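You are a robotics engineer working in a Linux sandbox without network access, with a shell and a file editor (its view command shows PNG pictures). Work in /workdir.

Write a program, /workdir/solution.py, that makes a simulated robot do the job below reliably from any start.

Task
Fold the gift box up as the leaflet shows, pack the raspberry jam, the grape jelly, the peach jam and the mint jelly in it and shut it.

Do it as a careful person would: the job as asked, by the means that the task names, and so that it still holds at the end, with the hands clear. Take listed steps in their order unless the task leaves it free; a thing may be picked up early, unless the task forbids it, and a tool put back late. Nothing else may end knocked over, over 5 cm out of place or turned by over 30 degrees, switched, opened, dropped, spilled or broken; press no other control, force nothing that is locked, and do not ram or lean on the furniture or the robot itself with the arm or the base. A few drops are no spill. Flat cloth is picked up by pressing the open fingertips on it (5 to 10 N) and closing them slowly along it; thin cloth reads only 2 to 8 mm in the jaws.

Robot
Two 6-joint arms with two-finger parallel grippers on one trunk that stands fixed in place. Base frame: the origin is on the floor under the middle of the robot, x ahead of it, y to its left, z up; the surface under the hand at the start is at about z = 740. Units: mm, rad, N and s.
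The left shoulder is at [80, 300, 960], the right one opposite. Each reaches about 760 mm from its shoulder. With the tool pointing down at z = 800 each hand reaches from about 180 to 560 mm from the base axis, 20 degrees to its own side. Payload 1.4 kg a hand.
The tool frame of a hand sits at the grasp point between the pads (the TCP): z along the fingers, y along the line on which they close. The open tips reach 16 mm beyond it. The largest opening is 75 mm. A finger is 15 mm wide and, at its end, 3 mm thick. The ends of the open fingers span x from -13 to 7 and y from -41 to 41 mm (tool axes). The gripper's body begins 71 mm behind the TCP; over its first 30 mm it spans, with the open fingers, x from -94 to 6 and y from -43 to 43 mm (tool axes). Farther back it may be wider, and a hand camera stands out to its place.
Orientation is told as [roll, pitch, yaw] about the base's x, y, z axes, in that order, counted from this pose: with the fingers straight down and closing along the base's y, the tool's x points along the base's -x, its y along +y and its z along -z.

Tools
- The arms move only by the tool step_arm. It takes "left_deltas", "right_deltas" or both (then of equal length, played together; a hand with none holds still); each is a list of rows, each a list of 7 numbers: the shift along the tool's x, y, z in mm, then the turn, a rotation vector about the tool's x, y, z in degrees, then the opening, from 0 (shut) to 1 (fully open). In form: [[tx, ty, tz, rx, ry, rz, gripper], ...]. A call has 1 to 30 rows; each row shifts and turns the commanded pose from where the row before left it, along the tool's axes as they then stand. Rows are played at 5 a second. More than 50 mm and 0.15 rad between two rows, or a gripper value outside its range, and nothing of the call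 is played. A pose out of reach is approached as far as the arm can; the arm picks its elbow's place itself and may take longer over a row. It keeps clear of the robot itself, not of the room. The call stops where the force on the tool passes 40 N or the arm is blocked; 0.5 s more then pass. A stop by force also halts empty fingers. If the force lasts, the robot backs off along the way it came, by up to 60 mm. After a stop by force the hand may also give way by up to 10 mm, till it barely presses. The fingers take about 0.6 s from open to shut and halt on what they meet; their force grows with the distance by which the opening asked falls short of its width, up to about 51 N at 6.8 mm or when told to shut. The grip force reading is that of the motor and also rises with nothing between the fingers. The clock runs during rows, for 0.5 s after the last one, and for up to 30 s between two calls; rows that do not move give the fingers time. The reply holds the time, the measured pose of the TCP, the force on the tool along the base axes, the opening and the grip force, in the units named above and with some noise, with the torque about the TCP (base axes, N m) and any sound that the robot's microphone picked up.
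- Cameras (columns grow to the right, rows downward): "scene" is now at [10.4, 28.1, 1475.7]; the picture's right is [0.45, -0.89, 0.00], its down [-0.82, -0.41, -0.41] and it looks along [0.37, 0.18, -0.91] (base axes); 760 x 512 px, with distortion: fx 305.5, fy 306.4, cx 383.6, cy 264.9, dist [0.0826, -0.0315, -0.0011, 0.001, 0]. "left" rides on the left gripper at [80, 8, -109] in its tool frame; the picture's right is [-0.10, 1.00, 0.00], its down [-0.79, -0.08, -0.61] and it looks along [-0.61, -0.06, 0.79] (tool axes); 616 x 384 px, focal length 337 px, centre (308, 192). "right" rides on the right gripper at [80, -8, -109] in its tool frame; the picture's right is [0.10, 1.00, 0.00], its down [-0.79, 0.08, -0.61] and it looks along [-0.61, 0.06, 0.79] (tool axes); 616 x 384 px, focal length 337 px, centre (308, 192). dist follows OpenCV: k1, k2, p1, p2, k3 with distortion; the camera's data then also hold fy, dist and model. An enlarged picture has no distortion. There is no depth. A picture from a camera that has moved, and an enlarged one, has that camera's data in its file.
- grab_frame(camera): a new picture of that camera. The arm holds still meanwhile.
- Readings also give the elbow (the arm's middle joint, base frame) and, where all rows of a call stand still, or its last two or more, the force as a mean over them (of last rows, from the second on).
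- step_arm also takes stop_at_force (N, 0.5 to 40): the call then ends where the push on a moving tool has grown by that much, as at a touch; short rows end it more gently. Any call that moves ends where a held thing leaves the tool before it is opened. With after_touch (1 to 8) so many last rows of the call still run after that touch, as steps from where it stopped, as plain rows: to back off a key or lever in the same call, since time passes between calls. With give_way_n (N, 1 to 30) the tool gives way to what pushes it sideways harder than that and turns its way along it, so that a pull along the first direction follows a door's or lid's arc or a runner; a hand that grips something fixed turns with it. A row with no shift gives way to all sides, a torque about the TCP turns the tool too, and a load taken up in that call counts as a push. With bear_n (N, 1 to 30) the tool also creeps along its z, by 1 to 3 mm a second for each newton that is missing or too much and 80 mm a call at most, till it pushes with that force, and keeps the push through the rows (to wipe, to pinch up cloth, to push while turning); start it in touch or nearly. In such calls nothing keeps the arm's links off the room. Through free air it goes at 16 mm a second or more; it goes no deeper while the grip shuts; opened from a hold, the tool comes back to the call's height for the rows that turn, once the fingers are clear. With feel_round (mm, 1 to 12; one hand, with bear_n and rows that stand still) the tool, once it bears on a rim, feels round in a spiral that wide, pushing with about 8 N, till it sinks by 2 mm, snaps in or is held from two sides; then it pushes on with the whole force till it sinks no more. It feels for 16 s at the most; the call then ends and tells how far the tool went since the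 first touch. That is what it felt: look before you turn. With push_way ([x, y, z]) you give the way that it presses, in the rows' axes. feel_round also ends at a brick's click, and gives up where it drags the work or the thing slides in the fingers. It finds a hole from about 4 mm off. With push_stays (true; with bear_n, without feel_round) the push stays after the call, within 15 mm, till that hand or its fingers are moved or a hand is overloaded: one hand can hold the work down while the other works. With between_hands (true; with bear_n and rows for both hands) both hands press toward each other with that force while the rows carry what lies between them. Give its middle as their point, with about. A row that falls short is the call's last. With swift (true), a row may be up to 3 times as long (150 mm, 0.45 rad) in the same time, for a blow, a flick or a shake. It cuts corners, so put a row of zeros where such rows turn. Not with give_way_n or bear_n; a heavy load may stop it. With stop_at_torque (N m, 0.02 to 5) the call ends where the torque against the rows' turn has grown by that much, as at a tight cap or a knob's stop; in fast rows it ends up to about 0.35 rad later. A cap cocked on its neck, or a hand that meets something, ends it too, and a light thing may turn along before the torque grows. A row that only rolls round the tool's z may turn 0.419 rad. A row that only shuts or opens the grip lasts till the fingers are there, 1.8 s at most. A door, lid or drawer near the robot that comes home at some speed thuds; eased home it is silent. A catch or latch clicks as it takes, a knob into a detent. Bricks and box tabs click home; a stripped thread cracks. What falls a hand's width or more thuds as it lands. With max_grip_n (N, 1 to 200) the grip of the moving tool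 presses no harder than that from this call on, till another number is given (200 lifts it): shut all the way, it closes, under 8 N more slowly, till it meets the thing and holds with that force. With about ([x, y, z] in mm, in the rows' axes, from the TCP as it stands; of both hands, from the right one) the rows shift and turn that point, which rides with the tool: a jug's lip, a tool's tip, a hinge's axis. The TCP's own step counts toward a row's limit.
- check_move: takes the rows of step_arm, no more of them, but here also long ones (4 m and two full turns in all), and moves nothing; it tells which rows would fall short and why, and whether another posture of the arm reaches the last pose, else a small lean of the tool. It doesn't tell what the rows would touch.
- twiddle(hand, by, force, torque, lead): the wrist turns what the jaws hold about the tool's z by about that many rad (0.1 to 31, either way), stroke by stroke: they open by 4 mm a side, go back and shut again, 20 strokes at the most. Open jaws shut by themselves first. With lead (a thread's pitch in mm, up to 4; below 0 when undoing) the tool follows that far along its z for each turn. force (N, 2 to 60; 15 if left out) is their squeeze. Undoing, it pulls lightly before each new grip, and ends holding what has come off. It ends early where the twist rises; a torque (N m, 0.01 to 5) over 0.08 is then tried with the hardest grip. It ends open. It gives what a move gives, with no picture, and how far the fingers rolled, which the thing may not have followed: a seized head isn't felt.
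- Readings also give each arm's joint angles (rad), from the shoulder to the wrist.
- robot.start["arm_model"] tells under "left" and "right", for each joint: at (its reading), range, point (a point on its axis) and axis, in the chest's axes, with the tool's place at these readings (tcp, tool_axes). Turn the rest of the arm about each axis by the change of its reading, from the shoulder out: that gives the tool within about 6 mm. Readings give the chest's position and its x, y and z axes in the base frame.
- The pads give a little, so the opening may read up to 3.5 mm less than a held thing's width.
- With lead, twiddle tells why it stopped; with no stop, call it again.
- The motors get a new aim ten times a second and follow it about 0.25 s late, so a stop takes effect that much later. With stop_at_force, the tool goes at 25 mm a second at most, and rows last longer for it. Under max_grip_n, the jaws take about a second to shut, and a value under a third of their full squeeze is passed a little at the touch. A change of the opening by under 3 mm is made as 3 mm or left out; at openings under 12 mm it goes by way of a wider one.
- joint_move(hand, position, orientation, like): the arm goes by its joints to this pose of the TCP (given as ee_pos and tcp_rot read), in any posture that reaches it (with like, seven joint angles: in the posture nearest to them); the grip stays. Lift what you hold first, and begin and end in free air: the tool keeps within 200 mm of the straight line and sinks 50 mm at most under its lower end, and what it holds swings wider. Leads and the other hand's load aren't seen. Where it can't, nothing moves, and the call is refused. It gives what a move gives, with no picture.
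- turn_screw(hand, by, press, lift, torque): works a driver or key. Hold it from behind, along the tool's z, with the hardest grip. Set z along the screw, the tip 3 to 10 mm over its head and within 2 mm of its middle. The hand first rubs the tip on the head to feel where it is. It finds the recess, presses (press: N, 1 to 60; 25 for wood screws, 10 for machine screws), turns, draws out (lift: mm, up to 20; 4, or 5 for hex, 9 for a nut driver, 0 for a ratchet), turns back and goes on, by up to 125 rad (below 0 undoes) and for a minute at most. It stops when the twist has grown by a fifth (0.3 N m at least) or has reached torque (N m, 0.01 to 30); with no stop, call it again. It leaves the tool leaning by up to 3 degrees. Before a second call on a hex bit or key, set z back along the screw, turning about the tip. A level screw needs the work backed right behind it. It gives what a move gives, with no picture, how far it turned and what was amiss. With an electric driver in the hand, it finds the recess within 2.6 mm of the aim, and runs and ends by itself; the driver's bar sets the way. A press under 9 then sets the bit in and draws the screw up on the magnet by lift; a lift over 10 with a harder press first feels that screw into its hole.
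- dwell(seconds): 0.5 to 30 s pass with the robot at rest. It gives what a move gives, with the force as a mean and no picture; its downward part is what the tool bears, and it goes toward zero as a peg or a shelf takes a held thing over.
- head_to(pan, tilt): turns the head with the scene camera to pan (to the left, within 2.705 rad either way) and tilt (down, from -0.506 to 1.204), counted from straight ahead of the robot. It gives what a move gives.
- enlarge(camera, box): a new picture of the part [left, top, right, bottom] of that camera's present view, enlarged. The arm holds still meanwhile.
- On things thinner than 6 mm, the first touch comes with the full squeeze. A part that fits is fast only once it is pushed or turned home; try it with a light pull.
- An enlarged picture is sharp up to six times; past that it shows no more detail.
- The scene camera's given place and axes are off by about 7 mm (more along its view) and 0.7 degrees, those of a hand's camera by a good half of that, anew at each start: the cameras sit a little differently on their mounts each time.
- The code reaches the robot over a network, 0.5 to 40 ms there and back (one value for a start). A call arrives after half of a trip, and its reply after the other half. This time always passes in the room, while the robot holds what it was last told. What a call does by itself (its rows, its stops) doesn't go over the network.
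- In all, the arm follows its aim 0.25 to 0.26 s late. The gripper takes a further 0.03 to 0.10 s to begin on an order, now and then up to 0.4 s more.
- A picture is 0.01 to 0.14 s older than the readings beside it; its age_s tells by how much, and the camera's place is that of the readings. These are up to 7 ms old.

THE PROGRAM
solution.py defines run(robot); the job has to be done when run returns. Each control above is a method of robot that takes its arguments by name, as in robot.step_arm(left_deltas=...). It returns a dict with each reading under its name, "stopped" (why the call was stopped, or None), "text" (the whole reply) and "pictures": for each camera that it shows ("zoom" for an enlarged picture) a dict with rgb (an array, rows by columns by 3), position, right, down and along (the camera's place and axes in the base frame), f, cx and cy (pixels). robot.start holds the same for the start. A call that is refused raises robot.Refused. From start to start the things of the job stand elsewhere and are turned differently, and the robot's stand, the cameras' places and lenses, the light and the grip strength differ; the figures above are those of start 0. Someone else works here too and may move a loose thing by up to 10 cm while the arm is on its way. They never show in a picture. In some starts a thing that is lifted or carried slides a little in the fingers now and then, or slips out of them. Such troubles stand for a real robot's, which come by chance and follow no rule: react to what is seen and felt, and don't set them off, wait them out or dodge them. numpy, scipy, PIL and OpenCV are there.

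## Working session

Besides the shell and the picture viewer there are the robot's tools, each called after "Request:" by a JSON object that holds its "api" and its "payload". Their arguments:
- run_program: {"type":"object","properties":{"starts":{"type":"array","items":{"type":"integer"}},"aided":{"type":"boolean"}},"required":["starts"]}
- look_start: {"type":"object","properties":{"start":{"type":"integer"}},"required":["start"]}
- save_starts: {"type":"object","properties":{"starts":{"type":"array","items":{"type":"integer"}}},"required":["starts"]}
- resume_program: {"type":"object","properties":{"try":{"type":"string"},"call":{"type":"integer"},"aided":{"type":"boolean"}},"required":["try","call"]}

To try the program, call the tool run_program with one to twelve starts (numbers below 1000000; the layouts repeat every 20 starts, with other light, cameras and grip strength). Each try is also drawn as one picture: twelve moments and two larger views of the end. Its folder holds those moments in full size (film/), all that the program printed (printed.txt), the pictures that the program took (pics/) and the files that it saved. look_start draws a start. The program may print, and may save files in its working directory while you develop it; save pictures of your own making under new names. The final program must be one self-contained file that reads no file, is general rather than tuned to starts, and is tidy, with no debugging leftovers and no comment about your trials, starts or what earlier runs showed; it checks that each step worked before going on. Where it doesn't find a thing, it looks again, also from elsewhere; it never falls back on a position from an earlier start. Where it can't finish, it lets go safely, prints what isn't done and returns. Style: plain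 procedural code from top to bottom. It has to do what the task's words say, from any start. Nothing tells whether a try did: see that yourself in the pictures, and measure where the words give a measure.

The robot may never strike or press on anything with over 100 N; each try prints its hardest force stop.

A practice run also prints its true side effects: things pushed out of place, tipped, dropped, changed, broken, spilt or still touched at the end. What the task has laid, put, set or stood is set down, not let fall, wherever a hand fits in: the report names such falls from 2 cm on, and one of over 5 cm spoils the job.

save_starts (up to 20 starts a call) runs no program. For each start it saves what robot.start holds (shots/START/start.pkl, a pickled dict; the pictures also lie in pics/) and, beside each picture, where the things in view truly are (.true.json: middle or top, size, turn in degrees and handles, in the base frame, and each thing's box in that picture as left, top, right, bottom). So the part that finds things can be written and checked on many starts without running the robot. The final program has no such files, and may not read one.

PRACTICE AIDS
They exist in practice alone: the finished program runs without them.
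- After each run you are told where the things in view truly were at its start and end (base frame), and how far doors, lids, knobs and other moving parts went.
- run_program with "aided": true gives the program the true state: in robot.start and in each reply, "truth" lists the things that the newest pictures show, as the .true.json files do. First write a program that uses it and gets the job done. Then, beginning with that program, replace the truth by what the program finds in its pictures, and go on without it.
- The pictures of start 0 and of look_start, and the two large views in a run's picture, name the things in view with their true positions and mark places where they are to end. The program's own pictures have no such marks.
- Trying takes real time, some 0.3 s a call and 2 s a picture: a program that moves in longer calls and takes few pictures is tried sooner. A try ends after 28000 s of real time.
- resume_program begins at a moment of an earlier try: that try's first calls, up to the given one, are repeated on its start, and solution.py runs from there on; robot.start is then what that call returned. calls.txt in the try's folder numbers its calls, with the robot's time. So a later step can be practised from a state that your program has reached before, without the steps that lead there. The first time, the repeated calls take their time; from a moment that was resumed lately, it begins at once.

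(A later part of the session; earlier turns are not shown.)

```bash
cd /workdir; cat dev/c_0box.py dev/c_0look.py dev/c_1way.py
```

```text
# ---------------------------------------------------------------- the box

def mirrored(half):
    return half + [(x, -y) for x, y in half[::-1]]


def spread_over(outline, step=12):
    """Points on the flat blank along an outline and inside it."""
    corners = np.array(outline, np.float32)
    xs, ys = (np.arange(low + step / 2, high, step) for low, high in zip(corners.min(0), corners.max(0)))
    inside = [(x, y) for x in xs for y in ys if cv2.pointPolygonTest(corners, (float(x), float(y)), False) > 0]
    points = np.vstack([along_outline(corners, step)[0], corners, *inside])
    return np.c_[points, np.full(len(points), CARD / 2)]


def make_panels():
    """Each panel's parent, a point and the axis of its crease, and its outline on the flat blank."""
    notch = [(-95.8, 0.1), (-96.6, 4), (-98.8, 7.4), (-102.2, 9.7), (-106.2, 10.5)]
    corner = [(185.8, 108), (224, 108), (234, 105.5), (241, 99), (244.5, 90), (245, 84)]
    panels = {
        "floor": (None, (41.5, 0), (0, 1), mirrored([(-41.5, 123.3), (41.5, 123.3)])),
        "front": ("floor", (-41.5, 0), (0, 1), mirrored(notch + [(-106.2, 120), (-41.5, 120)])),
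        "back": ("floor", (41.5, 0), (0, -1), mirrored([(41.5, 120), (106.2, 120)])),
        "lid": ("back", (106.2, 0), (0, -1), mirrored([(106.2, 112), (185.8, 112)])),
        "tuck": ("lid", (185.8, 0), (0, -1), mirrored(corner))}
    ear = [(45, 120), (45, 154), (48.8, 157.5), (88.8, 157.5), (104, 132.5), (104.5, 120)]
    wing = [(109, 112), (109, 121.3), (112.5, 131), (120, 143.5), (131, 156), (142.5, 168.5), (160.5, 168.5), (180, 113.3),
            (180, 112)]
    inner = [(39.5, 195.1), (36.3, 258.3), (9, 258.3), (8, 261.3)]
    for hand, side in SIDE.items():
        for name, parent, crease, outline in (
                ("front ear", "front", 120, [(-x, y) for x, y in ear]),
                ("back ear", "back", 120, ear),
                ("wing", "lid", 112, wing),
                ("outer", "floor", 123.3, [(-43.3, 123.3), (-43.3, 188.3), (43.3, 188.3), (43.3, 123.3)]),
                ("top", hand + " outer", 188.3, [(-39.5, 188.3), (-39.5, 195.1), (39.5, 195.1), (39.5, 188.3)]),
                ("inner", hand + " top", 195.1, inner + [(-x, y) for x, y in inner[::-1]])):
            panels[hand + " " + name] = (parent, (0, side * crease), (side, 0), [(x, side * y) for x, y in outline])
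    return {name: SimpleNamespace(parent=parent, point=np.r_[point, CARD / 2], axis=np.r_[axis, 0.0],
                                  outline=np.array(outline, float), grid=spread_over(outline))
            for name, (parent, point, axis, outline) in panels.items()}


PANELS = make_panels()


def panel_frames(angles):
    """For each panel, the pose that takes its points from the flat blank to the box folded by these angles."""
    frames = {None: np.eye(4)}
    for name, panel in PANELS.items():
        axes = turn(panel.axis * np.radians(angles.get(name, 0)))
        frames[name] = frames[panel.parent] @ pose(axes, panel.point - axes @ panel.point)
    return frames


def tool_axes(yaw=0, lean_y=0, lean_x=0):
    """Fingers down, turned by yaw, then leant so that the tips point toward the box's +y and +x by these angles."""
    return rot_x(lean_y) @ rot_y(-lean_x) @ rot_z(yaw) @ DOWN


def at(axes, place, point=TIP):
    """The pose with these axes that puts a point of the tool at a place, all in the box's frame."""
    return S.box @ pose(axes, np.asarray(place, float) - axes @ np.asarray(point, float))


# ---------------------------------------------------------------- the box in pictures

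MAP_MIDDLE = 270


def make_blank_map():
    """The flat blank with a pixel to the mm: which panel lies there, or -1."""
    chart = np.full((2 * MAP_MIDDLE, 2 * MAP_MIDDLE), -1, np.int32)
    for index, panel in enumerate(PANELS.values()):
        cv2.fillPoly(chart, [np.int32((panel.outline[:, ::-1] + MAP_MIDDLE) * 16)], index, shift=4)
    return chart


BLANK_MAP = make_blank_map()


def panel_at(points):
    cells = np.clip(points[..., :2] + MAP_MIDDLE + 0.5, 0, 2 * MAP_MIDDLE - 1).astype(int)
    return BLANK_MAP[cells[..., 0], cells[..., 1]]


def make_cut_edges():
    """Points along the blank's cut edges, the outward direction at each, and the panel it belongs to."""
    rows = []
    for index, panel in enumerate(PANELS.values()):
        points, normals = along_outline(panel.outline, 3.0)
        normals = normals * -np.sign(cv2.contourArea(np.float32(panel.outline), True))
        rows += [[*point, CARD / 2, *normal, 0, index] for point, normal in zip(points, normals) if panel_at(point + normal) < 0]
    rows = np.array(rows)
    return rows[:, :3], rows[:, 3:6], rows[:, 6].astype(int)


CUTS, CUT_NORMALS, CUT_PANELS = make_cut_edges()
FACES = [(index, np.c_[panel.outline, np.full(len(panel.outline), z)])
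         for index, panel in enumerate(PANELS.values()) for z in (0, CARD)]
FACE_CORNERS = np.vstack([corners for _, corners in FACES])
FACE_PANELS = np.concatenate([[index] * len(corners) for index, corners in FACES])
FACE_ENDS = np.cumsum([len(corners) for _, corners in FACES])[:-1]


def box_clues(picture):
    """How much each pixel looks like card, and like one of its cut edges, where the flutes show as dashes."""
    rgb = cv2.GaussianBlur(picture["rgb"].astype(np.float32), (0, 0), 0.6)
    red = redness(picture)
    white = (rgb[..., 2] > 0.8 * rgb[..., 0]) & (red > -0.06)
    dy, dx = np.gradient(np.log(rgb[..., 0] + 15))
    xx, xy, yy = (cv2.GaussianBlur(product, (0, 0), 1.3) for product in (dx * dx, dx * dy, dy * dy))
    dashes = np.minimum(np.sqrt(np.maximum((xx + yy) / 2 - np.hypot((xx - yy) / 2, xy), 0)) / 0.1, 1)
    dashes[cv2.morphologyEx(cv2.erode(np.uint8(white), np.ones((3, 3))), cv2.MORPH_DILATE, np.ones((13, 13))) > 0] = 0.15
    return np.where(white, -1, np.clip((red + 0.03) / 0.12, -1, 1)).astype(np.float32), dashes


def box_match(picture, clues, place, angles):
    """How well the box, placed (x, y, yaw) and folded like that, explains a picture: by its outline and its cut edges."""
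    card, dashes = clues
    frames = flat_pose(*place) @ np.array(list(panel_frames(angles).values())[1:])
    axes, origins, camera = frames[:, :3, :3], frames[:, :3, 3], picture["at"]
    corners = np.einsum("nij,nj->ni", axes[FACE_PANELS], FACE_CORNERS) + origins[FACE_PANELS]
    shape = np.zeros(card.shape, np.uint8)
    for face in np.split(np.int32((project(picture, camera, corners) - 0.5) * 16), FACE_ENDS):
        cv2.fillPoly(shape, [face], 1, shift=4)
    points = np.einsum("nij,nj->ni", axes[CUT_PANELS], CUTS) + origins[CUT_PANELS]
    rays = unit(camera[:3, 3] - points)
    facing = (np.einsum("nij,nj->ni", axes[CUT_PANELS], CUT_NORMALS) * rays).sum(1)
    points, rays, facing = (values[facing > 0.3] for values in (points, rays, facing))
    starts, ways = (points - origins[:, None]) @ axes, rays @ axes
    lengths = (CARD / 2 - starts[..., 2]) / (ways[..., 2] + 1e-9)
    hidden = ((panel_at(starts + lengths[..., None] * ways) == np.arange(len(PANELS))[:, None]) & (lengths > 2)).any(0)
    edges = (facing * (sample(dashes, project(picture, camera, points)) - 0.2))[~hidden].sum()
    pixel = np.linalg.norm(camera[:3, 3] - origins[0]) / picture["f"]
    return cv2.mean(card, shape)[0] * cv2.countNonZero(shape) * pixel ** 2 + 40 * edges


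def climb(merit, values, ways, steps):
    """Raise the merit by going one way at a time, in ever smaller steps."""
    best = merit(values)
    for step in steps:
        for _ in range(6):
            before = best
            for way in ways:
                for change in (step * way, -step * way):
                    while (score := merit(values + change)) > best:
                        values, best = values + change, score
            if best == before:
                break
    return values


def fit_box(picture, names):
    """The box's place and angles in a picture. The named creases may stand anyhow, the others about as last known."""
    clues = box_clues(picture)
    fixed = {"back": 90} if "lid" in names or S.angles.get("lid", 0) > 5 else {}
    free = [name for name in PANELS if name not in ("floor", *fixed) and (name in names or S.angles.get(name, 0) > 5)]
    known = np.array([*S.box[:2, 3], yaw_of(S.box)] + [S.angles.get(name, 0) for name in free])
    doubt = np.array([0, 0, 0] + [0.3 if name in names else 2.0 for name in free])
    unit_ways = dict(zip(["x", "y", "yaw"] + free, np.eye(len(known))))
    slide = [unit_ways["x"], unit_ways["y"], 0.3 * unit_ways["yaw"]]
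    x, front, back = (unit_ways.get(name, np.zeros(len(known))) for name in ("x", "front", "back"))
    together = [x - 0.9 * front, x + 0.33 * back, x - 0.9 * front + 0.33 * back, back - 0.7 * front - 0.5 * x]
    ways = slide + together + [1.5 * unit_ways[name] for name in free]

    def angles_of(values):
        angles = dict(zip(free, values[3:]), **fixed)
        for hand in HANDS:
            if angles.get(hand + " outer", 0) > 78:
                angles.update({hand + " top": 83, hand + " inner": 97})
        return {**angles, "floor": angles["back"] if 0 < angles.get("back", 0) < 45 else 0}

    def merit(values):
        return (box_match(picture, clues, values[:3], angles_of(values)) - doubt @ np.abs(values - known)
                - 100 * np.clip(-values[3:], 0, None).sum())

    results = []
    for seed in (None, 50, 12)[:3 if names else 1]:
        values = np.where([seed is not None and name in names for name in unit_ways], seed or 0, known)
        for steps in ((24, 8, 3), (2,)):
            values = climb(merit, values, slide, steps)
            for name in (name for name in (*names, "front", "back", "lid", "tuck") if name in free):
                way = unit_ways[name]
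                values = max([values] + [values + (angle - values @ way) * way for angle in np.arange(0, 126, 2.5)], key=merit)
            values = climb(merit, values, ways, (2, 1))
        results.append(values)
    values = climb(merit, max(results, key=merit), ways, (0.4,))
    return flat_pose(*values[:3]), angles_of(values)


def box_points(angles=None):
    """Points all over the box, in the room's frame."""
    frames = panel_frames(S.angles if angles is None else angles)
    return np.vstack([carry(S.box @ frames[name], panel.grid) for name, panel in PANELS.items()])


def look(*names):
    """Park the hands and see where the box is and how it is folded."""
    park(*HANDS)
    for _ in range(3):
        points = np.vstack([box_points(), box_points({**S.angles, **dict.fromkeys(names, 0)})])
        picture = scene_picture(np.vstack([points + [35, 35, 0], points - [35, 35, 0]]))
        guess = (S.box, dict(S.angles))  # dev
        before, (S.box, S.angles) = S.box, fit_box(picture, names)
        log_look(picture, guess, names)  # dev
        if apart(before, S.box)[0] < 25:
            return


# ---------------------------------------------------------------- ways through free air

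# The hand as balls (x, y, z, radius in the tool's frame); a finger's y counts from its pad.
HAND_BALLS = np.array([[-20, 20, -72, 30], [-20, -20, -72, 30], [-68, 20, -72, 30], [-68, -20, -72, 30],
                       [-44, 0, -115, 34], [-44, 0, -160, 40], [80, 0, -120, 28], [30, 0, -126, 14]], float)
FINGER_BALLS = np.array([[0, 1, 10, 8], [-6, 3, -6, 13], [-14, 5, -24, 20], [-22, 9, -46, 26], [-62, 10, -52, 24]], float)
HAND_CORNERS = np.array([[x, side * y, z] for side in (1, -1) for x, y, z in (
    (0, 41, 16), (6, 63, -71), (-72, 63, -71), (84, 8, -109))], float)
PLATE_FRONT, PLATE_TOP = 162.0, 864.0
MARGIN = 22.0
DETOURS = [None, (0, 0), (50, 0), (0, 90), (110, 0), (50, 90), (180, 0), (110, 90), (0, 180), (110, 180)]


def arm_balls(hand, frame, gap, joints):
    """Middles and radii of balls that cover the hand, the wrist and the forearm."""
    tool, points, axes = chain(S.arms[hand], joints)
    finger = FINGER_BALLS + [0, gap / 2, 0, 0]
    balls = np.vstack([HAND_BALLS, finger, finger * [1, -1, 1, 1]])
    limb = [points[4] - 40 * axes[4], points[4], *np.linspace(points[3], points[2], 6)]
    return (np.vstack([carry(frame, balls[:, :3]), carry(frame @ inverse(tool), limb)]),
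            np.r_[balls[:, 3], 38, 40, [44] * 6])


def obstacles():
    """Points on the leaflet, on the box and on the jars that stand outside it."""
    points = [[0, 0, 0], S.leaflet]
    if S.box is not None:
        points.append(box_points())
    points += [circle(JAR_WIDTH / 2, 12) + [x, y, TABLE + z] for x, y in S.jars.values() for z in (20, JAR_HEIGHT)]
    return np.vstack(points)


def trunk_room(hand, joints):
    """How far the hand is from the plate that the arms stand on, as the robot itself reckons it."""
    x, _, z = carry(chain(S.arms[hand], joints)[0], HAND_CORNERS).T
    return np.maximum(x - PLATE_FRONT, z - PLATE_TOP).min()


def ease(hand, joints):
    """How far (rad) the arm is from its limits, its elbow from folding up, and its hand from the trunk."""
    limits = S.arms[hand].limits
    return min(np.min(joints - limits[:, 0]), np.min(limits[:, 1] - joints), 2.5 - joints[2], trunk_room(hand, joints) / 150)


def reach(hand, frame):
    """The joints for a pose, and their ease, which is negative where the arm can't get there."""
    joints, miss = joints_for(S.arms[hand], frame, S.arms[hand].zero * [0, 1, 1, 1, 1, 0])
    return joints, ease(hand, joints) - miss / 10


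def detour(hand, target, way):
    """Poses to the target, a row apart: straight, or by way of points that lie higher and farther out."""
    arm = S.arms[hand]
    start, end = arm.aim[:3, 3], target[:3, 3]
    final = reach(hand, target)[0]
    shares = np.linspace(0, 1, 13)[:, None]
    axes = [true_pose(arm, joints)[:3, :3] for joints in arm.joints + shares * (final - arm.joints)]
    axes[0], axes[-1] = arm.aim[:3, :3], target[:3, :3]
    places = start + shares * (end - start)
    if way is not None:
        places = places + [0, SIDE[hand] * way[1], 0]
        places[:, 2] = max(start[2], end[2]) + way[0]
    fine = [arm.aim] + [pose(*pair) for pair in zip(axes, places)] + [target]
    lengths = np.cumsum([0] + [max(np.divide(apart(a, b), (42, 7.5))) + 1e-9 for a, b in zip(fine, fine[1:])])
    marks = np.interp(np.linspace(0, lengths[-1], int(lengths[-1]) + 2)[1:-1], lengths, np.arange(len(fine)))
    return [between(fine[int(mark)], fine[int(mark) + 1], mark % 1) for mark in marks] + [target]


def swing(hand, target, gap, things):
    """Rows along the shortest of a few ways that keeps clear of the things, or else along the clearest."""
    arm, best = S.arms[hand], (np.inf, None)
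    for way in DETOURS:
        frames, joints, cost = detour(hand, target, way), arm.joints, 0.0
        for frame in frames[:-1]:
            joints, miss = joints_for(arm, frame, joints)
            middles, radii = arm_balls(hand, frame, max(gap, arm.gap), joints)
            if arm.load:
                middles, radii = np.vstack([middles, carry(frame, TIP)]), np.r_[radii, 36]
            room = np.minimum(things.query(middles)[0], middles[:, 2] - TABLE) - radii
            cost += max(MARGIN - room.min(), 0) ** 2 + 20 * max(miss - 1, 0) + 2000 * max(-ease(hand, joints), 0)
        best = min(best, (cost + 8 * len(frames), frames), key=lambda pair: pair[0])
        if cost < 30:
            break
    if best[0] - 8 * len(best[1]) > 400: log("tight way", hand, best[0], len(best[1]))  # dev
    return [(frame, gap, np.zeros(6)) for frame in best[1]]


def fly(targets, gap=None):
    """Take hands through free air to their targets {hand: pose}."""
    paths = {}
    for hand, target in targets.items():
        points = [obstacles()]
        if other(hand) not in targets:
            middles, radii = arm_balls(other(hand), tool_now(other(hand)), FULL_GAP, read_joints(other(hand)))
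            points += [middles + radii[:, None] * way for way in np.vstack([np.eye(3), -np.eye(3)])]
        paths[hand] = swing(hand, target, S.arms[hand].gap if gap is None else gap, cKDTree(np.vstack(points)))
    play(paths)
    for hand in targets:
        if apart(S.arms[hand].sent, read_pose(hand))[0] > 4:
            take_stock(hand)
            go(hand, targets[hand])


def let_go():
    """Drop all pushes, open the hands a little, draw them back along their fingers and park them."""
    for hand in HANDS:
        take_stock(hand)
        here = tool_now(hand, True)
        if here[2, 3] < TABLE + 205:
            for station in (here, to(gap=min(gap_now(hand) + 20, FULL_GAP)), to(backed(here, 70), pace=12)):
                with suppress(Trouble):
                    go(hand, station, max_grip_n=200)
        S.arms[hand].load = None
    for hand in HANDS:
        with suppress(Trouble):
            park(hand)
```

```bash
cd /workdir; cat dev/c_3fold.py
```

```text
# ---------------------------------------------------------------- folding the walls

def standing_goal():
    """Where the box is to stand once it has walls: between the arms, by their own reckoning."""
    spot = pose(DOWN, [400, 0, TABLE + 50])
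    x, y, _ = 2 * spot[:3, 3] - np.mean([chain(S.arms[hand], reach(hand, spot)[0])[0][:3, 3] for hand in HANDS], axis=0)
    return flat_pose(x, y, 0)


def pad_end(finger, gap, x=0.0):
    """The end of the pad of the finger on the tool's +y (1) or -y (-1) side."""
    return np.array([x, finger * gap / 2, TIP_Z])


def round_crease(name, angle, reach, off, y):
    """A point so far from the front or back wall's crease and so far off its outer face, with the wall at that angle."""
    way = np.sign(PANELS[name].point[0])
    return carry(panel_frames({name: angle})[name], [way * (41.5 + reach), y, -off])


def follow(hand, stations, most=20.0, pace=12.0):
    """Push through stations, asking at each for as much more as the hand trails, till the force has grown by the most."""
    before = felt(hand)
    for station in stations:
        station.bias = trail(hand)
        go(hand, station, pace=pace)
        st(hand, " f", station.point)
        if np.linalg.norm(felt(other(hand))) > 30: st(other(hand), " holder")  # dev
        if np.linalg.norm(felt(hand) - before) > most:
            log("FOLLOW ENDED")
            return


def press_down(hand, frame, force, gap=FULL_GAP, point=TIP):
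    """From above, set the fingertips on the card and press it to the table."""
    go(hand, to(raised(frame, 7), gap), to(raised(frame, -2), pace=4))
    go(hand, to(frame, push=[0, 0, -force], point=point))
    st(hand, "press")


def lift_off(hand, height=90):
    here = tool_now(hand, True)
    go(hand, here, to(raised(here, 15), pace=10), raised(here, height))


def room_astride(box):
    """How far from the trunk the hands are when they stand astride the flat front wall of a blank that lies there."""
    move = box @ inverse(S.box)
    return min(trunk_room(hand, reach(hand, move @ astride(hand, -2, FULL_GAP).frame)[0]) for hand in HANDS)


def flat_goal():
    """Where the blank is to be folded: straight ahead, clear of the trunk and, if there is room, of the leaflet."""
    nearest = 320 - room_astride(flat_pose(320, 0, 0))
    foot = S.leaflet[np.abs(S.leaflet[:, 1]) < 100, 0].min(initial=1000)
    return flat_pose(np.clip(foot - 253, nearest + 14, nearest + 30), standing_goal()[1, 3], 0)


def drag_blank(goal):
    """Press the blank with the fingertips of both hands and slide it. They go a fifth farther, since they slip on it."""
    move = between(S.box, goal, 1.2) @ inverse(S.box)

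    def drag_grip(hand):
        side = SIDE[hand]
        grips = [at(tool_axes(-25 * side), (x, y * side, CARD)) for x, y in ((20, 140), (75, 125), (-5, 175), (-5, 232))]
        return max(grips, key=lambda grip: min(0.25, *(reach(hand, raised(frame, height))[1]
                                                       for height in (0, 55) for frame in (grip, move @ grip))))

    grips = {hand: drag_grip(hand) for hand in HANDS}
    fly({hand: raised(grips[hand], 50) for hand in HANDS}, 30)
    both(lambda hand: [raised(grips[hand], 7), to(raised(grips[hand], -2), pace=4), to(grips[hand], push=[0, 0, -7])])
    for hand in HANDS: st(hand, "drag")  # dev
    ends = {hand: move @ grips[hand] for hand in HANDS}
    both(lambda hand: [to(ends[hand], push=[0, 0, -7])], pace=12)
    for _ in range(3):
        both(lambda hand: [to(raised(ends[hand], tool_now(hand)[2, 3] - ends[hand][2, 3]), bias=trail(hand))])
    S.box = goal
    for hand in HANDS: st(hand, "dragged")  # dev
    here = {hand: tool_now(hand, True) for hand in HANDS}
    both(lambda hand: [here[hand], to(raised(here[hand], 15), pace=8), raised(here[hand], 60)])


def astride(hand, tilt, gap, x=-36.0, z=CARD, force=0, share=1.0, asked=None, lean=10):
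    """A station with one fingertip on the floor just behind the front crease and the other toward the wall's edge."""
    side = SIDE[hand]
    frame = at(rot_y(tilt) @ tool_axes(-90 * side, -lean * side), (x, 108 * side, z), pad_end(side, gap, 6))
    return to(frame, gap if asked is None else asked, [0, 0, -force], pad_end(side * share, gap, 6))


def gap_over_wall(angle, tilt, x):
    """The gap at which the outer finger of a hand astride the front wall holds it at that angle."""
    point = round_crease("front", angle, 64.7, 0, 0) - [x, 0, CARD]
    return -point @ rot_y(tilt)[:, 0]


def prise_front_wall(steps):
    """Both hands pinch the front wall from its edge to the floor and tilt, which lifts the edge."""
    both(lambda hand: [astride(hand, -2, FULL_GAP, z=12), astride(hand, -2, FULL_GAP, z=8)], max_grip_n=200)
    both(lambda hand: [astride(hand, -2, FULL_GAP, z=0)], pace=4)
    both(lambda hand: [astride(hand, -2, FULL_GAP, force=18, share=0.4)])
    width = gap_over_wall(S.angles.get("front", 0), -2, -36)
    both(lambda hand: [astride(hand, -2, width, force=18, share=0.4, asked=0)], max_grip_n=12)
    held = {hand: gap_now(hand) for hand in HANDS}
    for hand in HANDS: st(hand, "grip", pad_end(SIDE[hand], held[hand], 6))  # dev
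    if min(held.values()) < width - 8:
        raise Trouble("a finger missed the front wall's edge")
    for tilt, squeeze in steps:
        for hand in HANDS:
            S.arms[hand].gap = held[hand] - squeeze
        both(lambda hand: [astride(hand, tilt, held[hand] - squeeze + 3, -36 - 0.3 * (squeeze - 3), force=18,
                                   asked=held[hand] - squeeze)], 12, 4, max_grip_n=200)
        st("left", "tilt %d" % tilt, pad_end(1, gap_now("left"), 6))


def fold_front_wall():
    """Prise the front wall up, take it astride hand over hand, and turn it well past upright, since it springs back."""
    def station(hand, angle, tilt, force=14):
        return astride(hand, tilt, gap_over_wall(angle, tilt, -31), -31, force=force, lean=12 + 0.4 * tilt)

    fly({hand: astride(hand, -2, FULL_GAP, z=60).frame for hand in HANDS}, FULL_GAP)
    snap("astride", (60, 60), (-60, 0))
    if S.angles.get("front", 0) < 4:
        prise_front_wall([(8, 3.2), (17, 3.2)])
        wait(1)
        both(lambda hand: [astride(hand, 10, gap_now(hand), force=14, asked=gap_now(hand) - 1),
                           astride(hand, 10, 70, force=14, asked=FULL_GAP), astride(hand, 10, FULL_GAP, z=10)], 12, 4)
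    tilt = 0
    if S.angles.get("front", 0) < 45:
        tilt = 38
        prise_front_wall([(8, 3.2), (16, 3.2), (28, 6.3), (tilt, 6.3)])
    for hand, angle, end_tilt in (("right", 68, 15), ("left", 75, 0)):
        if tilt:
            go(hand, astride(hand, tilt, 65, -38, force=8, asked=FULL_GAP), astride(hand, tilt, FULL_GAP, z=8))
        go(hand, astride(hand, 0, FULL_GAP, z=8), astride(hand, 0, FULL_GAP, -31, force=14))
        go(hand, *[station(hand, angle * share, end_tilt * (2 * share - 1)) for share in (0.5, 0.75, 1)], max_grip_n=200)
        st(hand, "deep", pad_end(SIDE[hand], gap_now(hand), 6))
    for angle, tilt in ((85, 8), (100, 16), (115, 28), (130, 40), (142, 50)):
        both(lambda hand: [station(hand, angle, tilt)], 12, 4)
        for hand in HANDS: st(hand, "over", pad_end(SIDE[hand], gap_now(hand), 6))  # dev
    wait(4)
    both(lambda hand: [station(hand, *step, 4) for step in ((125, 38), (100, 18), (70, 0))]
         + [astride(hand, 0, 45, -28, 10), astride(hand, 0, 45, -28, 90)], 20, 5)
    S.angles["front"] = 80


def grip_front_wall(hand, y, lean=0):
    """Take the standing front wall by its faces."""
    angle = S.angles["front"]
    axes = rot_y(angle - 90) @ tool_axes(-90 * SIDE[hand], -lean * SIDE[hand])
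    grip = at(axes, round_crease("front", angle, 30, -CARD / 2, y), (0, 0, 0))
    fly({hand: backed(grip, 75)}, 30)
    go(hand, to(grip, pace=15), to(gap=0), max_grip_n=200)
    st(hand, "grip")
    return grip


def tipped(grip, hand, tilt):
    """The grip with the box tipped about that hand's end, which lifts the other end."""
    edge = np.array([0, 150 * SIDE[hand], 0])
    return S.box @ pose(place=edge) @ pose(rot_x(-tilt * SIDE[hand])) @ pose(place=-edge) @ inverse(S.box) @ grip


def leave_front_wall(hand, grip):
    go(hand, to(grip, pace=8), to(gap=30), backed(grip, 70), max_grip_n=200)


def hold_floor(hand, y):
    axes = tool_axes(0, 0, 28)
    fly({hand: at(axes, (-5, y, 90))}, FULL_GAP)
    press_down(hand, at(axes, (10, y, CARD)), 14)


def back_station(angle, lean, y):
    """The shut fingertips behind the tuck flap, with back wall, lid and flap raised as one."""
    lean_x, length = np.interp(angle, [75, 130], [15, -15]), np.interp(angle, [100, 135], [165, 135])
    return to(at(tool_axes(0, lean, lean_x), round_crease("back", angle, length, 2, y)))


def fold_back_wall():
    """The left hand tips the blank so that the right one gets under it, and then holds it down."""
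    hand, holder = "right", "left"
    if S.angles.get("back", 0) < 25:
        axes = tool_axes(0, 52, 26)
        fly({hand: at(axes, (205, -135, 60))}, 0)
        grip = grip_front_wall(holder, 50)
        go(holder, to(tipped(grip, holder, 8), pace=6))
        go(hand, at(axes, (207, -130, 5)), to(at(axes, (207, -82, 4)), pace=10))
        st(hand, "under")
        leave_front_wall(holder, grip)
        hold_floor(holder, -10)
        follow(hand, [back_station(*step) for step in ((12, 68, -82), (22, 80, -80), (35, 82, -74), (50, 82, -72), (62, 80, -72),
                                                       (70, 77, -72))], pace=15)
        snap("up")
        go(hand, back_station(50, 82, -72), back_station(30, 82, -72))
        lift_off(holder)
        S.angles["back"] = 35
    else:
        angle = min(S.angles["back"] - 10, 40)
        fly({hand: back_station(angle, 82, -170).frame}, 0)
        go(hand, back_station(angle, 82, -72))
    hold = at(tool_axes(0, -15), (10, 238, CARD))
    fly({holder: raised(hold, 90)}, 0)
    press_down(holder, hold, 20, 0)
    follow(hand, [back_station(*step) for step in ((45, 82, -72), (60, 80, -70), (74, 75, -70), (90, 62, -60), (105, 52, -50),
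                                                   (120, 50, -45), (132, 50, -45), (142, 50, -45), (142, 50, -45))], pace=15)
    snap("over")
    wait(4)
    go(hand, *[back_station(*step) for step in ((125, 50, -45), (105, 52, -50), (85, 60, -60), (64, 60, -80), (64, 60, -200))],
       pace=18)
    lift_off(holder)
    S.angles["back"] = 78


def slide_box(goal):
    hand = "left" if S.box[1, 3] > 0 else "right"
    grip = goal @ inverse(S.box) @ grip_front_wall(hand, 30 * SIDE[hand])
    go(hand, to(grip, pace=15))
    S.box = goal
    leave_front_wall(hand, grip)


# The fingertips' way round an ear's crease: the ear's angle, lean toward the middle, lean toward the lid, distance off the card.
EAR_PATHS = {
    "front": [(-25, 40, 10, 6), (0, 40, 10, 6), (30, 40, 10, 6), (60, 40, 10, 5), (90, 42, 10, 2), (115, 45, 10, 3),
              (135, 45, 10, 5), (150, 45, 10, 5), (150, 45, 10, 5)],
    "back": [(-25, 52, 5, 6), (0, 52, 5, 6), (30, 50, 10, 6), (60, 48, 25, 4), (90, 45, 35, 2), (115, 42, 35, 2),
             (135, 40, 35, 2), (150, 40, 35, 2), (150, 40, 35, 2)]}


def ear_station(hand, wall, angle, lean_y, lean_x, off):
    side, name = SIDE[hand], hand + " " + wall + " ear"
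    frame = panel_frames({**S.angles, name: angle})[name]
    spot = carry(frame, [np.sign(PANELS[wall].point[0]) * 63.5, side * 148, -off])
    return to(at(tool_axes(0, -side * lean_y, lean_x), spot), 0)


def open_ears(hand):
    return [wall for wall in ("front", "back") if S.angles.get(hand + " " + wall + " ear", 0) < 60]


def fold_ears(hand):
    hold_floor(other(hand), 0)
    for wall in open_ears(hand):
        stations = [ear_station(hand, wall, *step) for step in EAR_PATHS[wall]]
        fly({hand: backed(stations[0].frame, 100)}, 0)
        go(hand, stations[0])
        snap("ear", (70, 70), (0, 120 * SIDE[hand]))
        follow(hand, stations[1:])
        wait(3)
        go(hand, *[station.frame for station in stations[-3:2:-1]], pace=15)
        go(hand, backed(stations[3].frame, 130))
        S.angles[hand + " " + wall + " ear"] = 85
    lift_off(other(hand))


# The inner fingertip's way over a side wall: x, y, z, lean toward the middle, lean toward the lid, gap. It begins
# either under the flat flap or round one that was rolled before.
ROLL_FLAT = [(0, 236, 30, 52, 10, 0), (0, 220, 67, 60, 10, 0), (0, 192, 96, 62, 15, 0), (0, 155, 115, 58, 20, 0),
             (0, 122, 119, 50, 30, 66), (10, 92, 111, 38, 35, 68)]
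ROLL_AGAIN = [(0, 160, 84, 50, 25, 72), (0, 138, 90, 50, 25, 72), (5, 114, 97, 48, 30, 72), (10, 86, 97, 38, 35, 70)]
ROLL_DOWN = [(12, 74, 92, 28, 35, 68), (12, 68, 70, 18, 35, 64), (12, 70, 55, 15, 35, 59), (12, 75, 41, 12, 35, 53),
             (12, 84, 27, 8, 35, 43), (12, 93, 18, 3, 35, 33)]


def roll_station(hand, x, y, z, lean_y, lean_x, gap):
    side = SIDE[hand]
    point = pad_end(-side, gap)
    return to(at(tool_axes(0, -side * lean_y, lean_x), (x, side * y, z), point), gap, point=point)


def pinch_side_wall(hand):
    """Pinch the rolled wall and draw its inner half down till the tab clicks into the slot in the floor."""
    def pinch(z, force):
        return to(roll_station(hand, 8, 114, z, 0, 35, 10).frame, 0, [0, 0, -force])

    go(hand, roll_station(hand, 10, 98, 32, 0, 35, 26), roll_station(hand, 8, 106, 36, 0, 35, 18))
    go(hand, pinch(38, 0), to(), to(), max_grip_n=12)
    for step in ((34, 8), (32, 15), (29, 20), (25, 22), (21, 24), (17, 25)):
        go(hand, pinch(*step))
        tab(hand, "drag")  # dev
        if "click" in S.heard or felt(hand)[2] > 32:
            break
    go(hand, tool_now(hand, True), to(gap=30), max_grip_n=200)
    go(hand, backed(S.arms[hand].aim, 90))


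def press_rim(hand):
    """Press on top of a rolled wall, which sends its tab all the way home."""
    spot = at(tool_axes(-90 * SIDE[hand]), (0, 117 * SIDE[hand], 68))
    fly({hand: raised(spot, 45)}, 24)
    go(hand, raised(spot, 9), to(spot, pace=4))
    for force in (14, 21):
        go(hand, to(spot, push=[0, 0, -force]))
        tab(hand, "rim")  # dev
        if "click" in S.heard:
            break
    lift_off(hand, 50)


def roll_side(hand):
    """The other hand holds the box by its front wall; this one raises the side flap and rolls it over the ears.

    To let this hand under a flap that lies flat, the other one tips the box.
    """
    side, holder = SIDE[hand], other(hand)
    flat = S.angles.get(hand + " outer", 0) < 30
    axes = tool_axes(0, -side * 52, 10)
    if flat:
        fly({hand: at(axes, (0, side * 285, 60))}, 0)
    else:
        fly({hand: roll_station(hand, 0, 200, 130, 50, 25, 72).frame}, 72)
    grip = grip_front_wall(holder, -side * 40, 15)
    if flat:
        go(holder, to(tipped(grip, holder, 6), pace=6))
        go(hand, at(axes, (0, side * 280, 5)), to(at(axes, (0, side * 240, 4)), pace=10))
        snap("under", (60, 90), (0, side * 160))
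        go(holder, to(grip, pace=6))
    grip = S.box @ panel_frames({"front": 90 - S.angles["front"]})["front"] @ inverse(S.box) @ grip
    go(holder, to(grip, pace=6), to(grip, push=[0, 0, -6], point=(0, 0, 0)))
    st(holder, "hold")
    S.heard = ""
    follow(hand, [roll_station(hand, *step) for step in (ROLL_FLAT if flat else ROLL_AGAIN) + ROLL_DOWN], most=30)
    pinch_side_wall(hand)
    leave_front_wall(holder, grip)
    S.angles.update({"front": 90, hand + " outer": 90, hand + " top": 83, hand + " inner": 97})


def lock_back_wall():
    """Push the back wall upright, which takes its ears all the way into the side walls."""
    hand, holder = "right", "left"
    grip = grip_front_wall(holder, 30, 20)
    go(holder, to(grip, push=[0, 0, -6], point=(0, 0, 0)))
    behind = S.angles["back"] - 14
    fly({hand: back_station(behind, 60, -200).frame}, 0)
    go(hand, back_station(behind, 60, -80))
    snap("behind", (50, 50), (40, 0))
    follow(hand, [back_station(angle, 60, -60) for angle in (70, 78, 84, 88) if angle > behind])
    go(hand, back_station(78, 60, -60), back_station(70, 60, -80), back_station(70, 60, -200))
    leave_front_wall(holder, grip)
    S.angles["back"] = 90
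```

```bash
cd /workdir; cat dev/c_5lid.py dev/c_7main.py dev/d_dev.py
```

```text
# ---------------------------------------------------------------- the lid

def flap_station(axes, name, angle, spot, lid=0, slack=0):
    """The front fingertip on a spot of one of the lid's flaps, and the other finger behind the lid."""
    frames = panel_frames({"back": 90, "lid": lid, name: angle})
    tip = carry(frames[name], [*spot, 0])
    depth = carry(inverse(frames["lid"]), tip)[2] / abs(frames["lid"][:3, 2] @ axes[:, 1])
    gap = min(depth + slack, FULL_GAP)
    point = pad_end(-np.sign(axes[0, 1]), gap, 3)
    return to(at(axes, tip, point), gap, point=point)


def tuck_station(hand, tuck, slack, reach, lid, tilt=0):
    side = SIDE[hand]
    axes = rot_y(-tilt) @ tool_axes(-90 * side, -30 * side)
    return flap_station(axes, "tuck", tuck, (185.8 + reach, 10 * side), lid, slack)


def wing_station(hand, wing, slack):
    side = SIDE[hand]
    return flap_station(tool_axes(-90 * side, -62 * side), hand + " wing", wing, (149, side * 154), 0, slack)


def tuck_grip(hand, y, lean, tuck=0, lid=0, pitch=None, gap=CARD):
    """The pose that has the back fingertip on the tuck flap, with the fingers along the flap unless a pitch is given."""
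    side = SIDE[hand]
    spot = carry(panel_frames({"back": 90, "lid": lid, "tuck": tuck})["tuck"], [185.8 + 39, y * side, 0])
    axes = rot_y(-(lid + tuck if pitch is None else pitch)) @ tool_axes(-90 * side, -lean * side)
    return at(axes, spot, pad_end(side, gap))


def hold_tuck(hand, y, lean):
    """Pinch the upright tuck flap and press the box to the table by it."""
    grip = tuck_grip(hand, y, lean)
    fly({hand: backed(grip, 40)}, 60)
    go(hand, to(grip, pace=15), to(gap=0), max_grip_n=200)
    go(hand, to(grip, push=[0, 0, -10]))
    st(hand, "tuck held")


def fold_wing(hand):
    """With the box held by the other hand, sweep a wing forward and squeeze it toward the lid."""
    holder = other(hand)
    hold_tuck(holder, 20, 28)
    first = wing_station(hand, -40, FULL_GAP).frame
    fly({hand: backed(first, 45)}, FULL_GAP)
    go(hand, first)
    snap("wing", (60, 70), (20, 120 * SIDE[hand]))
    steps = [(angle, FULL_GAP) for angle in (-10, 15, 40, 68, 95)] + [(118, 20), (125, 2), (140, 0), (150, 0), (157, 0)]
    follow(hand, [wing_station(hand, *step) for step in steps])
    wait(3)
    last = wing_station(hand, 85, FULL_GAP)
    go(hand, wing_station(hand, 135, 0), wing_station(hand, 115, 15), last, pace=15)
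    go(hand, backed(last.frame, 50))
    S.angles[hand + " wing"] = 92
    grip = tool_now(holder, True)
    go(holder, grip, to(gap=50), backed(grip, 45))


def fold_tuck():
    """Bend the tuck flap forward in a pinch, and then on with the back fingertip."""
    hand, y, lean = "left", -55, 40

    def station(tuck, pitch, gap, push=None):
        return to(tuck_grip(hand, y, lean, tuck, 3, pitch, gap), gap, push, pad_end(SIDE[hand], gap))

    hold_tuck(hand, y, lean)
    snap("tuck", (60, 60), (20, 60))
    for tuck in (20, 40, 58, 72):
        go(hand, to(tuck_grip(hand, y, lean, tuck, 3), push=[1.5, 0, -8]), pace=12)
        st(hand, "rot")
    for step in ((76, 74, 13), (86, 70, 18), (96, 66, 24), (106, 64, 30), (116, 64, 36)):
        go(hand, station(*step, [2.5, 0, -8]), pace=8)
        st(hand, "on", pad_end(SIDE[hand], step[2]))
    wait(2)
    go(hand, station(95, 64, 36), station(75, 64, 36), station(58, 60, 36), pace=12)
    go(hand, backed(station(58, 60, 36).frame, 45))
    S.angles["tuck"] = 60


def lid_station(hand, lid, tilt, gap, force):
    """The back fingertip on the lid."""
    side = SIDE[hand]
    point = pad_end(side, gap, 3)
    spot = carry(panel_frames({"back": 90, "lid": lid})["lid"], [106.2 + 58, 10 * side, 0])
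    return to(at(rot_y(-tilt) @ tool_axes(-90 * side, -30 * side), spot, point), gap, [-0.15 * force, 0, -force], point)


def lead_tuck_in(hand):
    """Squeeze the tuck flap toward the lid and bring both down, so that the flap goes in behind the front wall."""
    start = max(S.angles.get("lid", 0), 2)
    first = tuck_station(hand, S.angles["tuck"] - 10, FULL_GAP, 46, start, 0.55 * start)
    fly({hand: backed(first.frame, 40)}, FULL_GAP)
    go(hand, first)
    snap("lid", (60, 60), (0, -80))
    follow(hand, [tuck_station(hand, *step, start + 2, 0.55 * start)
                  for step in ((75, FULL_GAP, 46), (98, FULL_GAP, 44), (114, 12, 41), (120, 0, 38 - start / 6))], most=30)
    follow(hand, [tuck_station(hand, 120, 0, 38 - lid / 6, lid, 0.55 * lid) for lid in (12, 16, 22, 30, 38, 45, 51, 57, 62)
                  if lid > start + 4], most=30)


def shut_lid():
    hand, lid = "left", S.angles.get("lid", 0)
    if lid < 52:
        lead_tuck_in(hand)
        steps = [(67, 24, 30, 6), (73, 11, 31, 7), (79, 0, 33, 8)]
    else:
        first = lid_station(hand, lid - 10, -8, 38, 0).frame
        fly({hand: raised(first, 40)}, 38)
        go(hand, first)
        steps = [(angle, -8, 38, 8) for angle in (67, 73, 79) if angle > lid]
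    for step in steps + [(85, -8, 38, 10), (90, -10, 40, 14)]:
        go(hand, lid_station(hand, *step), pace=8)
        st(hand, "home", pad_end(SIDE[hand], step[2], 3))
    wait(3)
    lift_off(hand)
    S.angles.update(lid=90, tuck=90)


def look_at_lid():
    """From above, a lid that is ajar looks much like a shut one, so a hand's camera looks from the side too."""
    expected = {name: S.angles.get(name, 0) for name in ("lid", "tuck")}
    look(*expected)
    fly({"left": at(tool_axes(-90, -25), (10, 250, 55))}, FULL_GAP)
    S.angles.update(expected)
    picture = hand_picture("left")
    guess = (S.box, dict(S.angles))  # dev
    seen = fit_box(picture, tuple(expected))[1]
    S.angles.update({name: seen[name] for name in expected})
    log_look(picture, guess, tuple(expected))  # dev
    park("left")


# ---------------------------------------------------------------- the job

def achieve(what, done, action, check, tries=3):
    """Act and look at the result till it is as it should be."""
    for attempt in range(tries + 1):
        if done():
            return
        if attempt == tries:
            raise Trouble("couldn't " + what)
        log("=====", what, attempt)
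        try:
            action()
            park(*HANDS)
        except Trouble as reason:
            log("TROUBLE", str(reason)[:120])
            let_go()
        check()
        save_state(what.replace(" ", "_") + str(attempt))


def placed(goal, distance, angle):
    return max(apart(S.box, goal) / np.array([distance, angle])) < 1


def within(name, low, high):
    return low < S.angles.get(name, 0) < high


def centre_box():
    goal = standing_goal()
    achieve("slide the box into reach", lambda: placed(goal, 13, 4), lambda: slide_box(goal), look)


def make_room():
    calibrate(VIEWS[:5])
    goal = flat_goal()

    def clear_table():
        for name in jars_in_the_way(goal):
            park(other("left" if S.jars[name][1] > 0 else "right"))
            stand_aside(name, goal)

    find_jars()
    achieve("stand the jars aside", lambda: not jars_in_the_way(goal), clear_table, find_jars, 4)
    find_blank()
    achieve("slide the blank into reach", lambda: placed(goal, 18, 4.5) and room_astride(S.box) > 6,
            lambda: drag_blank(goal), find_blank, 4)
    calibrate(VIEWS)
    save_state("cal")


def raise_walls():
    achieve("raise the front wall", lambda: within("front", 62, 105), fold_front_wall, lambda: look("front"), 4)
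    goal = flat_goal()
    achieve("slide the blank straight", lambda: placed(goal, 18, 4), lambda: slide_box(goal), look)
    achieve("raise the back wall", lambda: within("back", 62, 105), fold_back_wall, lambda: look("back"))


def turn_ears_in():
    for hand in HANDS[::-1]:
        centre_box()
        achieve("turn the " + hand + " ears in", lambda: not open_ears(hand), lambda: fold_ears(hand),
                lambda: look(hand + " front ear", hand + " back ear"))


def lock_side(hand):
    parts = [hand + " outer", hand + " top", hand + " inner"]

    def stands():
        return within(parts[0], 80, 100)

    def roll_and_press():
        if not stands() or "click" not in S.heard:
            centre_box()
            roll_side(hand)
            look(*parts)
        if stands():
            press_rim(hand)

    S.heard = ""
    achieve("lock the " + hand + " side wall", lambda: stands() and "click" in S.heard, roll_and_press, lambda: look(*parts), 4)


def roll_sides():
    for hand in HANDS[::-1]:
        lock_side(hand)
    centre_box()
    achieve("set the back wall upright", lambda: within("back", 85, 95), lock_back_wall, lambda: look("back"))


def pack_jars():
    def check():
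        look()
        see_packed()
        find_jars()

    def pack(name):
        if name not in S.jars:
            raise Trouble("the " + name + " isn't to be seen")
        pack_jar(name)

    find_jars()
    for name in FLAVOURS:
        centre_box()
        achieve("pack the " + name, lambda: name in S.packed, lambda: pack(name), check, 4)


def bend_flaps():
    for hand in HANDS:
        centre_box()
        achieve("bend the " + hand + " wing", lambda: within(hand + " wing", 82, 110), lambda: fold_wing(hand),
                lambda: look(hand + " wing"))
    centre_box()
    achieve("bend the tuck flap", lambda: within("tuck", 40, 110), fold_tuck, lambda: look("tuck"))


def shut_box():
    centre_box()
    achieve("shut the lid", lambda: within("lid", 84, 130) and within("tuck", 78, 130), shut_lid, look_at_lid)


STEPS = [("find the box and the jars", survey), ("make room to work", make_room), ("raise the front and back walls", raise_walls),
         ("turn the ears in", turn_ears_in), ("roll the side walls over", roll_sides), ("pack the jars", pack_jars),
         ("bend the lid's flaps", bend_flaps), ("shut the lid", shut_box)]


def work_through(steps):
    for index, (_, step) in enumerate(steps):
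        try:
            step()
        except (Trouble, S.robot.Refused) as reason:
            let_go()
            print("Stopped:", reason)
            print("Not done:", "; ".join(name for name, _ in steps[index:]))
            return
    print("The box is folded, packed and shut.")


import pickle, time, os
np.set_printoptions(precision=1, suppress=True, linewidth=200)
def log(*a):
    s = "%6.1f " % S.reply["t"] + " ".join(("%.1f" % x if isinstance(x, float) else str(x)) for x in a)
    with open("log.txt", "a") as f: f.write(s + "\n")
class Counted:
    def __init__(s, robot, n=0): s._r = robot; s.n = n; s.start = robot.start; s.Refused = robot.Refused
    def __getattr__(s, k):
        f = getattr(s._r, k)
        def g(*a, **kw):
            s.n += 1; return f(*a, **kw)
        return g
def save_state(name):
    d = {k: v for k, v in vars(S).items() if k not in ("robot",)}; d["calls"] = S.robot.n
    pickle.dump(d, open(name + ".pkl", "wb"))
    log("SAVED", name, "call", S.robot.n)
def load_state(robot, path):
    vars(S).update(pickle.load(open("/workdir/runs/" + path + ".pkl", "rb"))); S.robot = Counted(robot, S.calls)
    if not hasattr(S, "jars"): S.jars = {}
    for a in S.arms.values(): a.load = getattr(a, "load", None)
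def reuse(robot, path):
    """take an earlier calibration of the same start"""
    begin(Counted(robot)); old = pickle.load(open("/workdir/runs/" + path + ".pkl", "rb"))
    for k in ("box", "scene_error", "wide"): setattr(S, k, old[k])
    for h in HANDS:
        for k in ("fit", "eye"): setattr(S.arms[h], k, getattr(old["arms"][h], k))
        take_stock(h)
    S.robot.head_to(pan=0.0, tilt=1.12); S.angles = {}
def short(n):
    n = n.replace("gift box ", "").replace("wall top", "top").replace(" wall", "").replace("lid wing", "wing").replace(" flap", "")
    return n
def abbr(n): return "".join(w[0].upper() for w in n.split()) if " " in n else n
def truth_angles(): return {short(x["name"]): x["now"] for x in S.reply.get("truth", []) if "now" in x}
def tr(tag=""):
    b = [x for x in S.reply.get("truth", []) if x["name"] == "gift box"]
    log(tag, "TRUTH", (b[0]["centre"], b[0]["yaw"], b[0]["tilt"]) if b else "", ang())
SEEN = {}
def ang(*names):
    return " ".join("%s=%.0f" % (abbr(k), v) for k, v in sorted(truth_angles().items()) if k in names or not names and abs(v - SEEN.get(k, 0)) > 1.4 and SEEN.update({k: v}) is None)
def heard():
    s = [l for l in S.reply["text"].split("\n") if not l.startswith(("t:", "left_", "right_", "chest", "head", "left joints", "right joints", "stop"))]
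    return " | ".join(x[:80] for x in s if x.strip())
def v3(v): return ','.join('%d' % round(x) for x in v)
def st(h, tag="", point=TIP):
    B = inverse(S.box); now = where(h, point); aim = carry(B @ S.arms[h].aim, point)
    log(tag, h[0], v3(now), "e", v3(aim - now), "F", v3(felt(h)), "g%.0f" % gap_now(h), ang(), heard())
def snap(tag="", r=(170, 260), c=(40, 0)):
    scene_picture(carry(S.box, [[c[0] + x, c[1] + y, 30] for x in (-r[0], r[0]) for y in (-r[1], r[1])])); tr(tag)
def cs(a): return np.cos(np.radians(a)), np.sin(np.radians(a))
def sync(tag=""):
    """box pose and angles from the truth"""
    snap(tag); t = {x["name"]: x for x in S.reply["truth"]}; S.angles.update(truth_angles())
    if "gift box" not in t: return log("no box in truth")
    b = t["gift box"]
    yaws = [b["yaw"] + 90 if b["yaw"] < 0 else b["yaw"] - 90]
    for n in ("gift box front wall", "gift box back wall"):
        if n in t: yaws.append(np.degrees(np.arctan(-t[n]["axis"][0] / t[n]["axis"][1])))
    S.box = flat_pose(b["centre"][0], b["centre"][1], np.mean(yaws))
def true_jars():
    for x in S.reply["truth"]:
        if x["name"][-3:] in ("jam", "lly") and x["name"][0] in S.jars: S.jars[x["name"][0]] = tuple(x["centre"][:2])
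def jars_now():
    log([(x["name"][:5], v3(carry(inverse(S.box), x["centre"]))) for x in S.reply["truth"] if x["name"][-3:] in ("jam", "lly")])
VERBOSE = False

def log_look(picture, guess, names):
    A = truth_angles(); b = [x for x in S.reply.get("truth", []) if x["name"] == "gift box"]
    box = flat_pose(*b[0]["centre"][:2], (b[0]["yaw"] + 180) % 180 - 90) if b else S.box
    pickle.dump(dict(picture=picture, guess=guess, names=names, box=box, angles=dict(S.angles), seen=A), open("look_%04d.pkl" % S.robot.n, "wb"))
    log("LOOK", v3([*S.box[:2, 3], yaw_of(S.box)]), "true", v3([*box[:2, 3], yaw_of(box)]), " ".join("%s=%.0f%s" % (abbr(k), v, "(%.0f)" % A[k] if k in A else "") for k, v in S.angles.items()
        if k in names or v and k in ("floor", "front", "back", "lid", "tuck") or k in A and abs(A[k] - v) > 8))


def peek(hand):
    h = other(hand); side = SIDE[hand]
    fly({h: at(tool_axes(90 * side, 22 * side), (-2, side * 30, 85))}, FULL_GAP)
    p = hand_picture(h); u, v = project(p, p["at"], carry(S.box, [0, 115 * side, 5]))
    note(S.robot.enlarge(camera=h, box=[int(u - 48), int(v - 30), int(u + 48), int(v + 30)])); tr("peek")

def tab(hand, tag=""):
    A = truth_angles(); names = [hand + " " + n for n in ("outer", "top", "inner")]
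    if not all(n in A for n in names): return log(tag, "tab unseen", list(A))
    p = carry(panel_frames({n: A[n] for n in names})[names[2]], [0, 261.3 * SIDE[hand], 1.5])
    log(tag, "tab y %.2f z %.2f" % (abs(p[1]), p[2]), "top %.1f" % A[names[1]], "hand", v3(where(hand)), "F", v3(felt(hand)), "g%.1f" % gap_now(hand), "N%.0f" % S.reply[hand + "_grip_force"], heard())

def auto_state(robot, name):
    import glob
    for f in sorted(glob.glob("/workdir/runs/*/%s.pkl" % name))[::-1]:
        r = pickle.load(open(f, "rb"))["reply"]
        if abs(r["t"] - robot.start["t"]) < 1.5 and np.allclose(r["left_joint angles"], robot.start["left_joint angles"], atol=0.004) and np.allclose(r["right_joint angles"], robot.start["right_joint angles"], atol=0.004):
            load_state(robot, f[14:-4]); return log("state", f)
    raise RuntimeError("no state")
```

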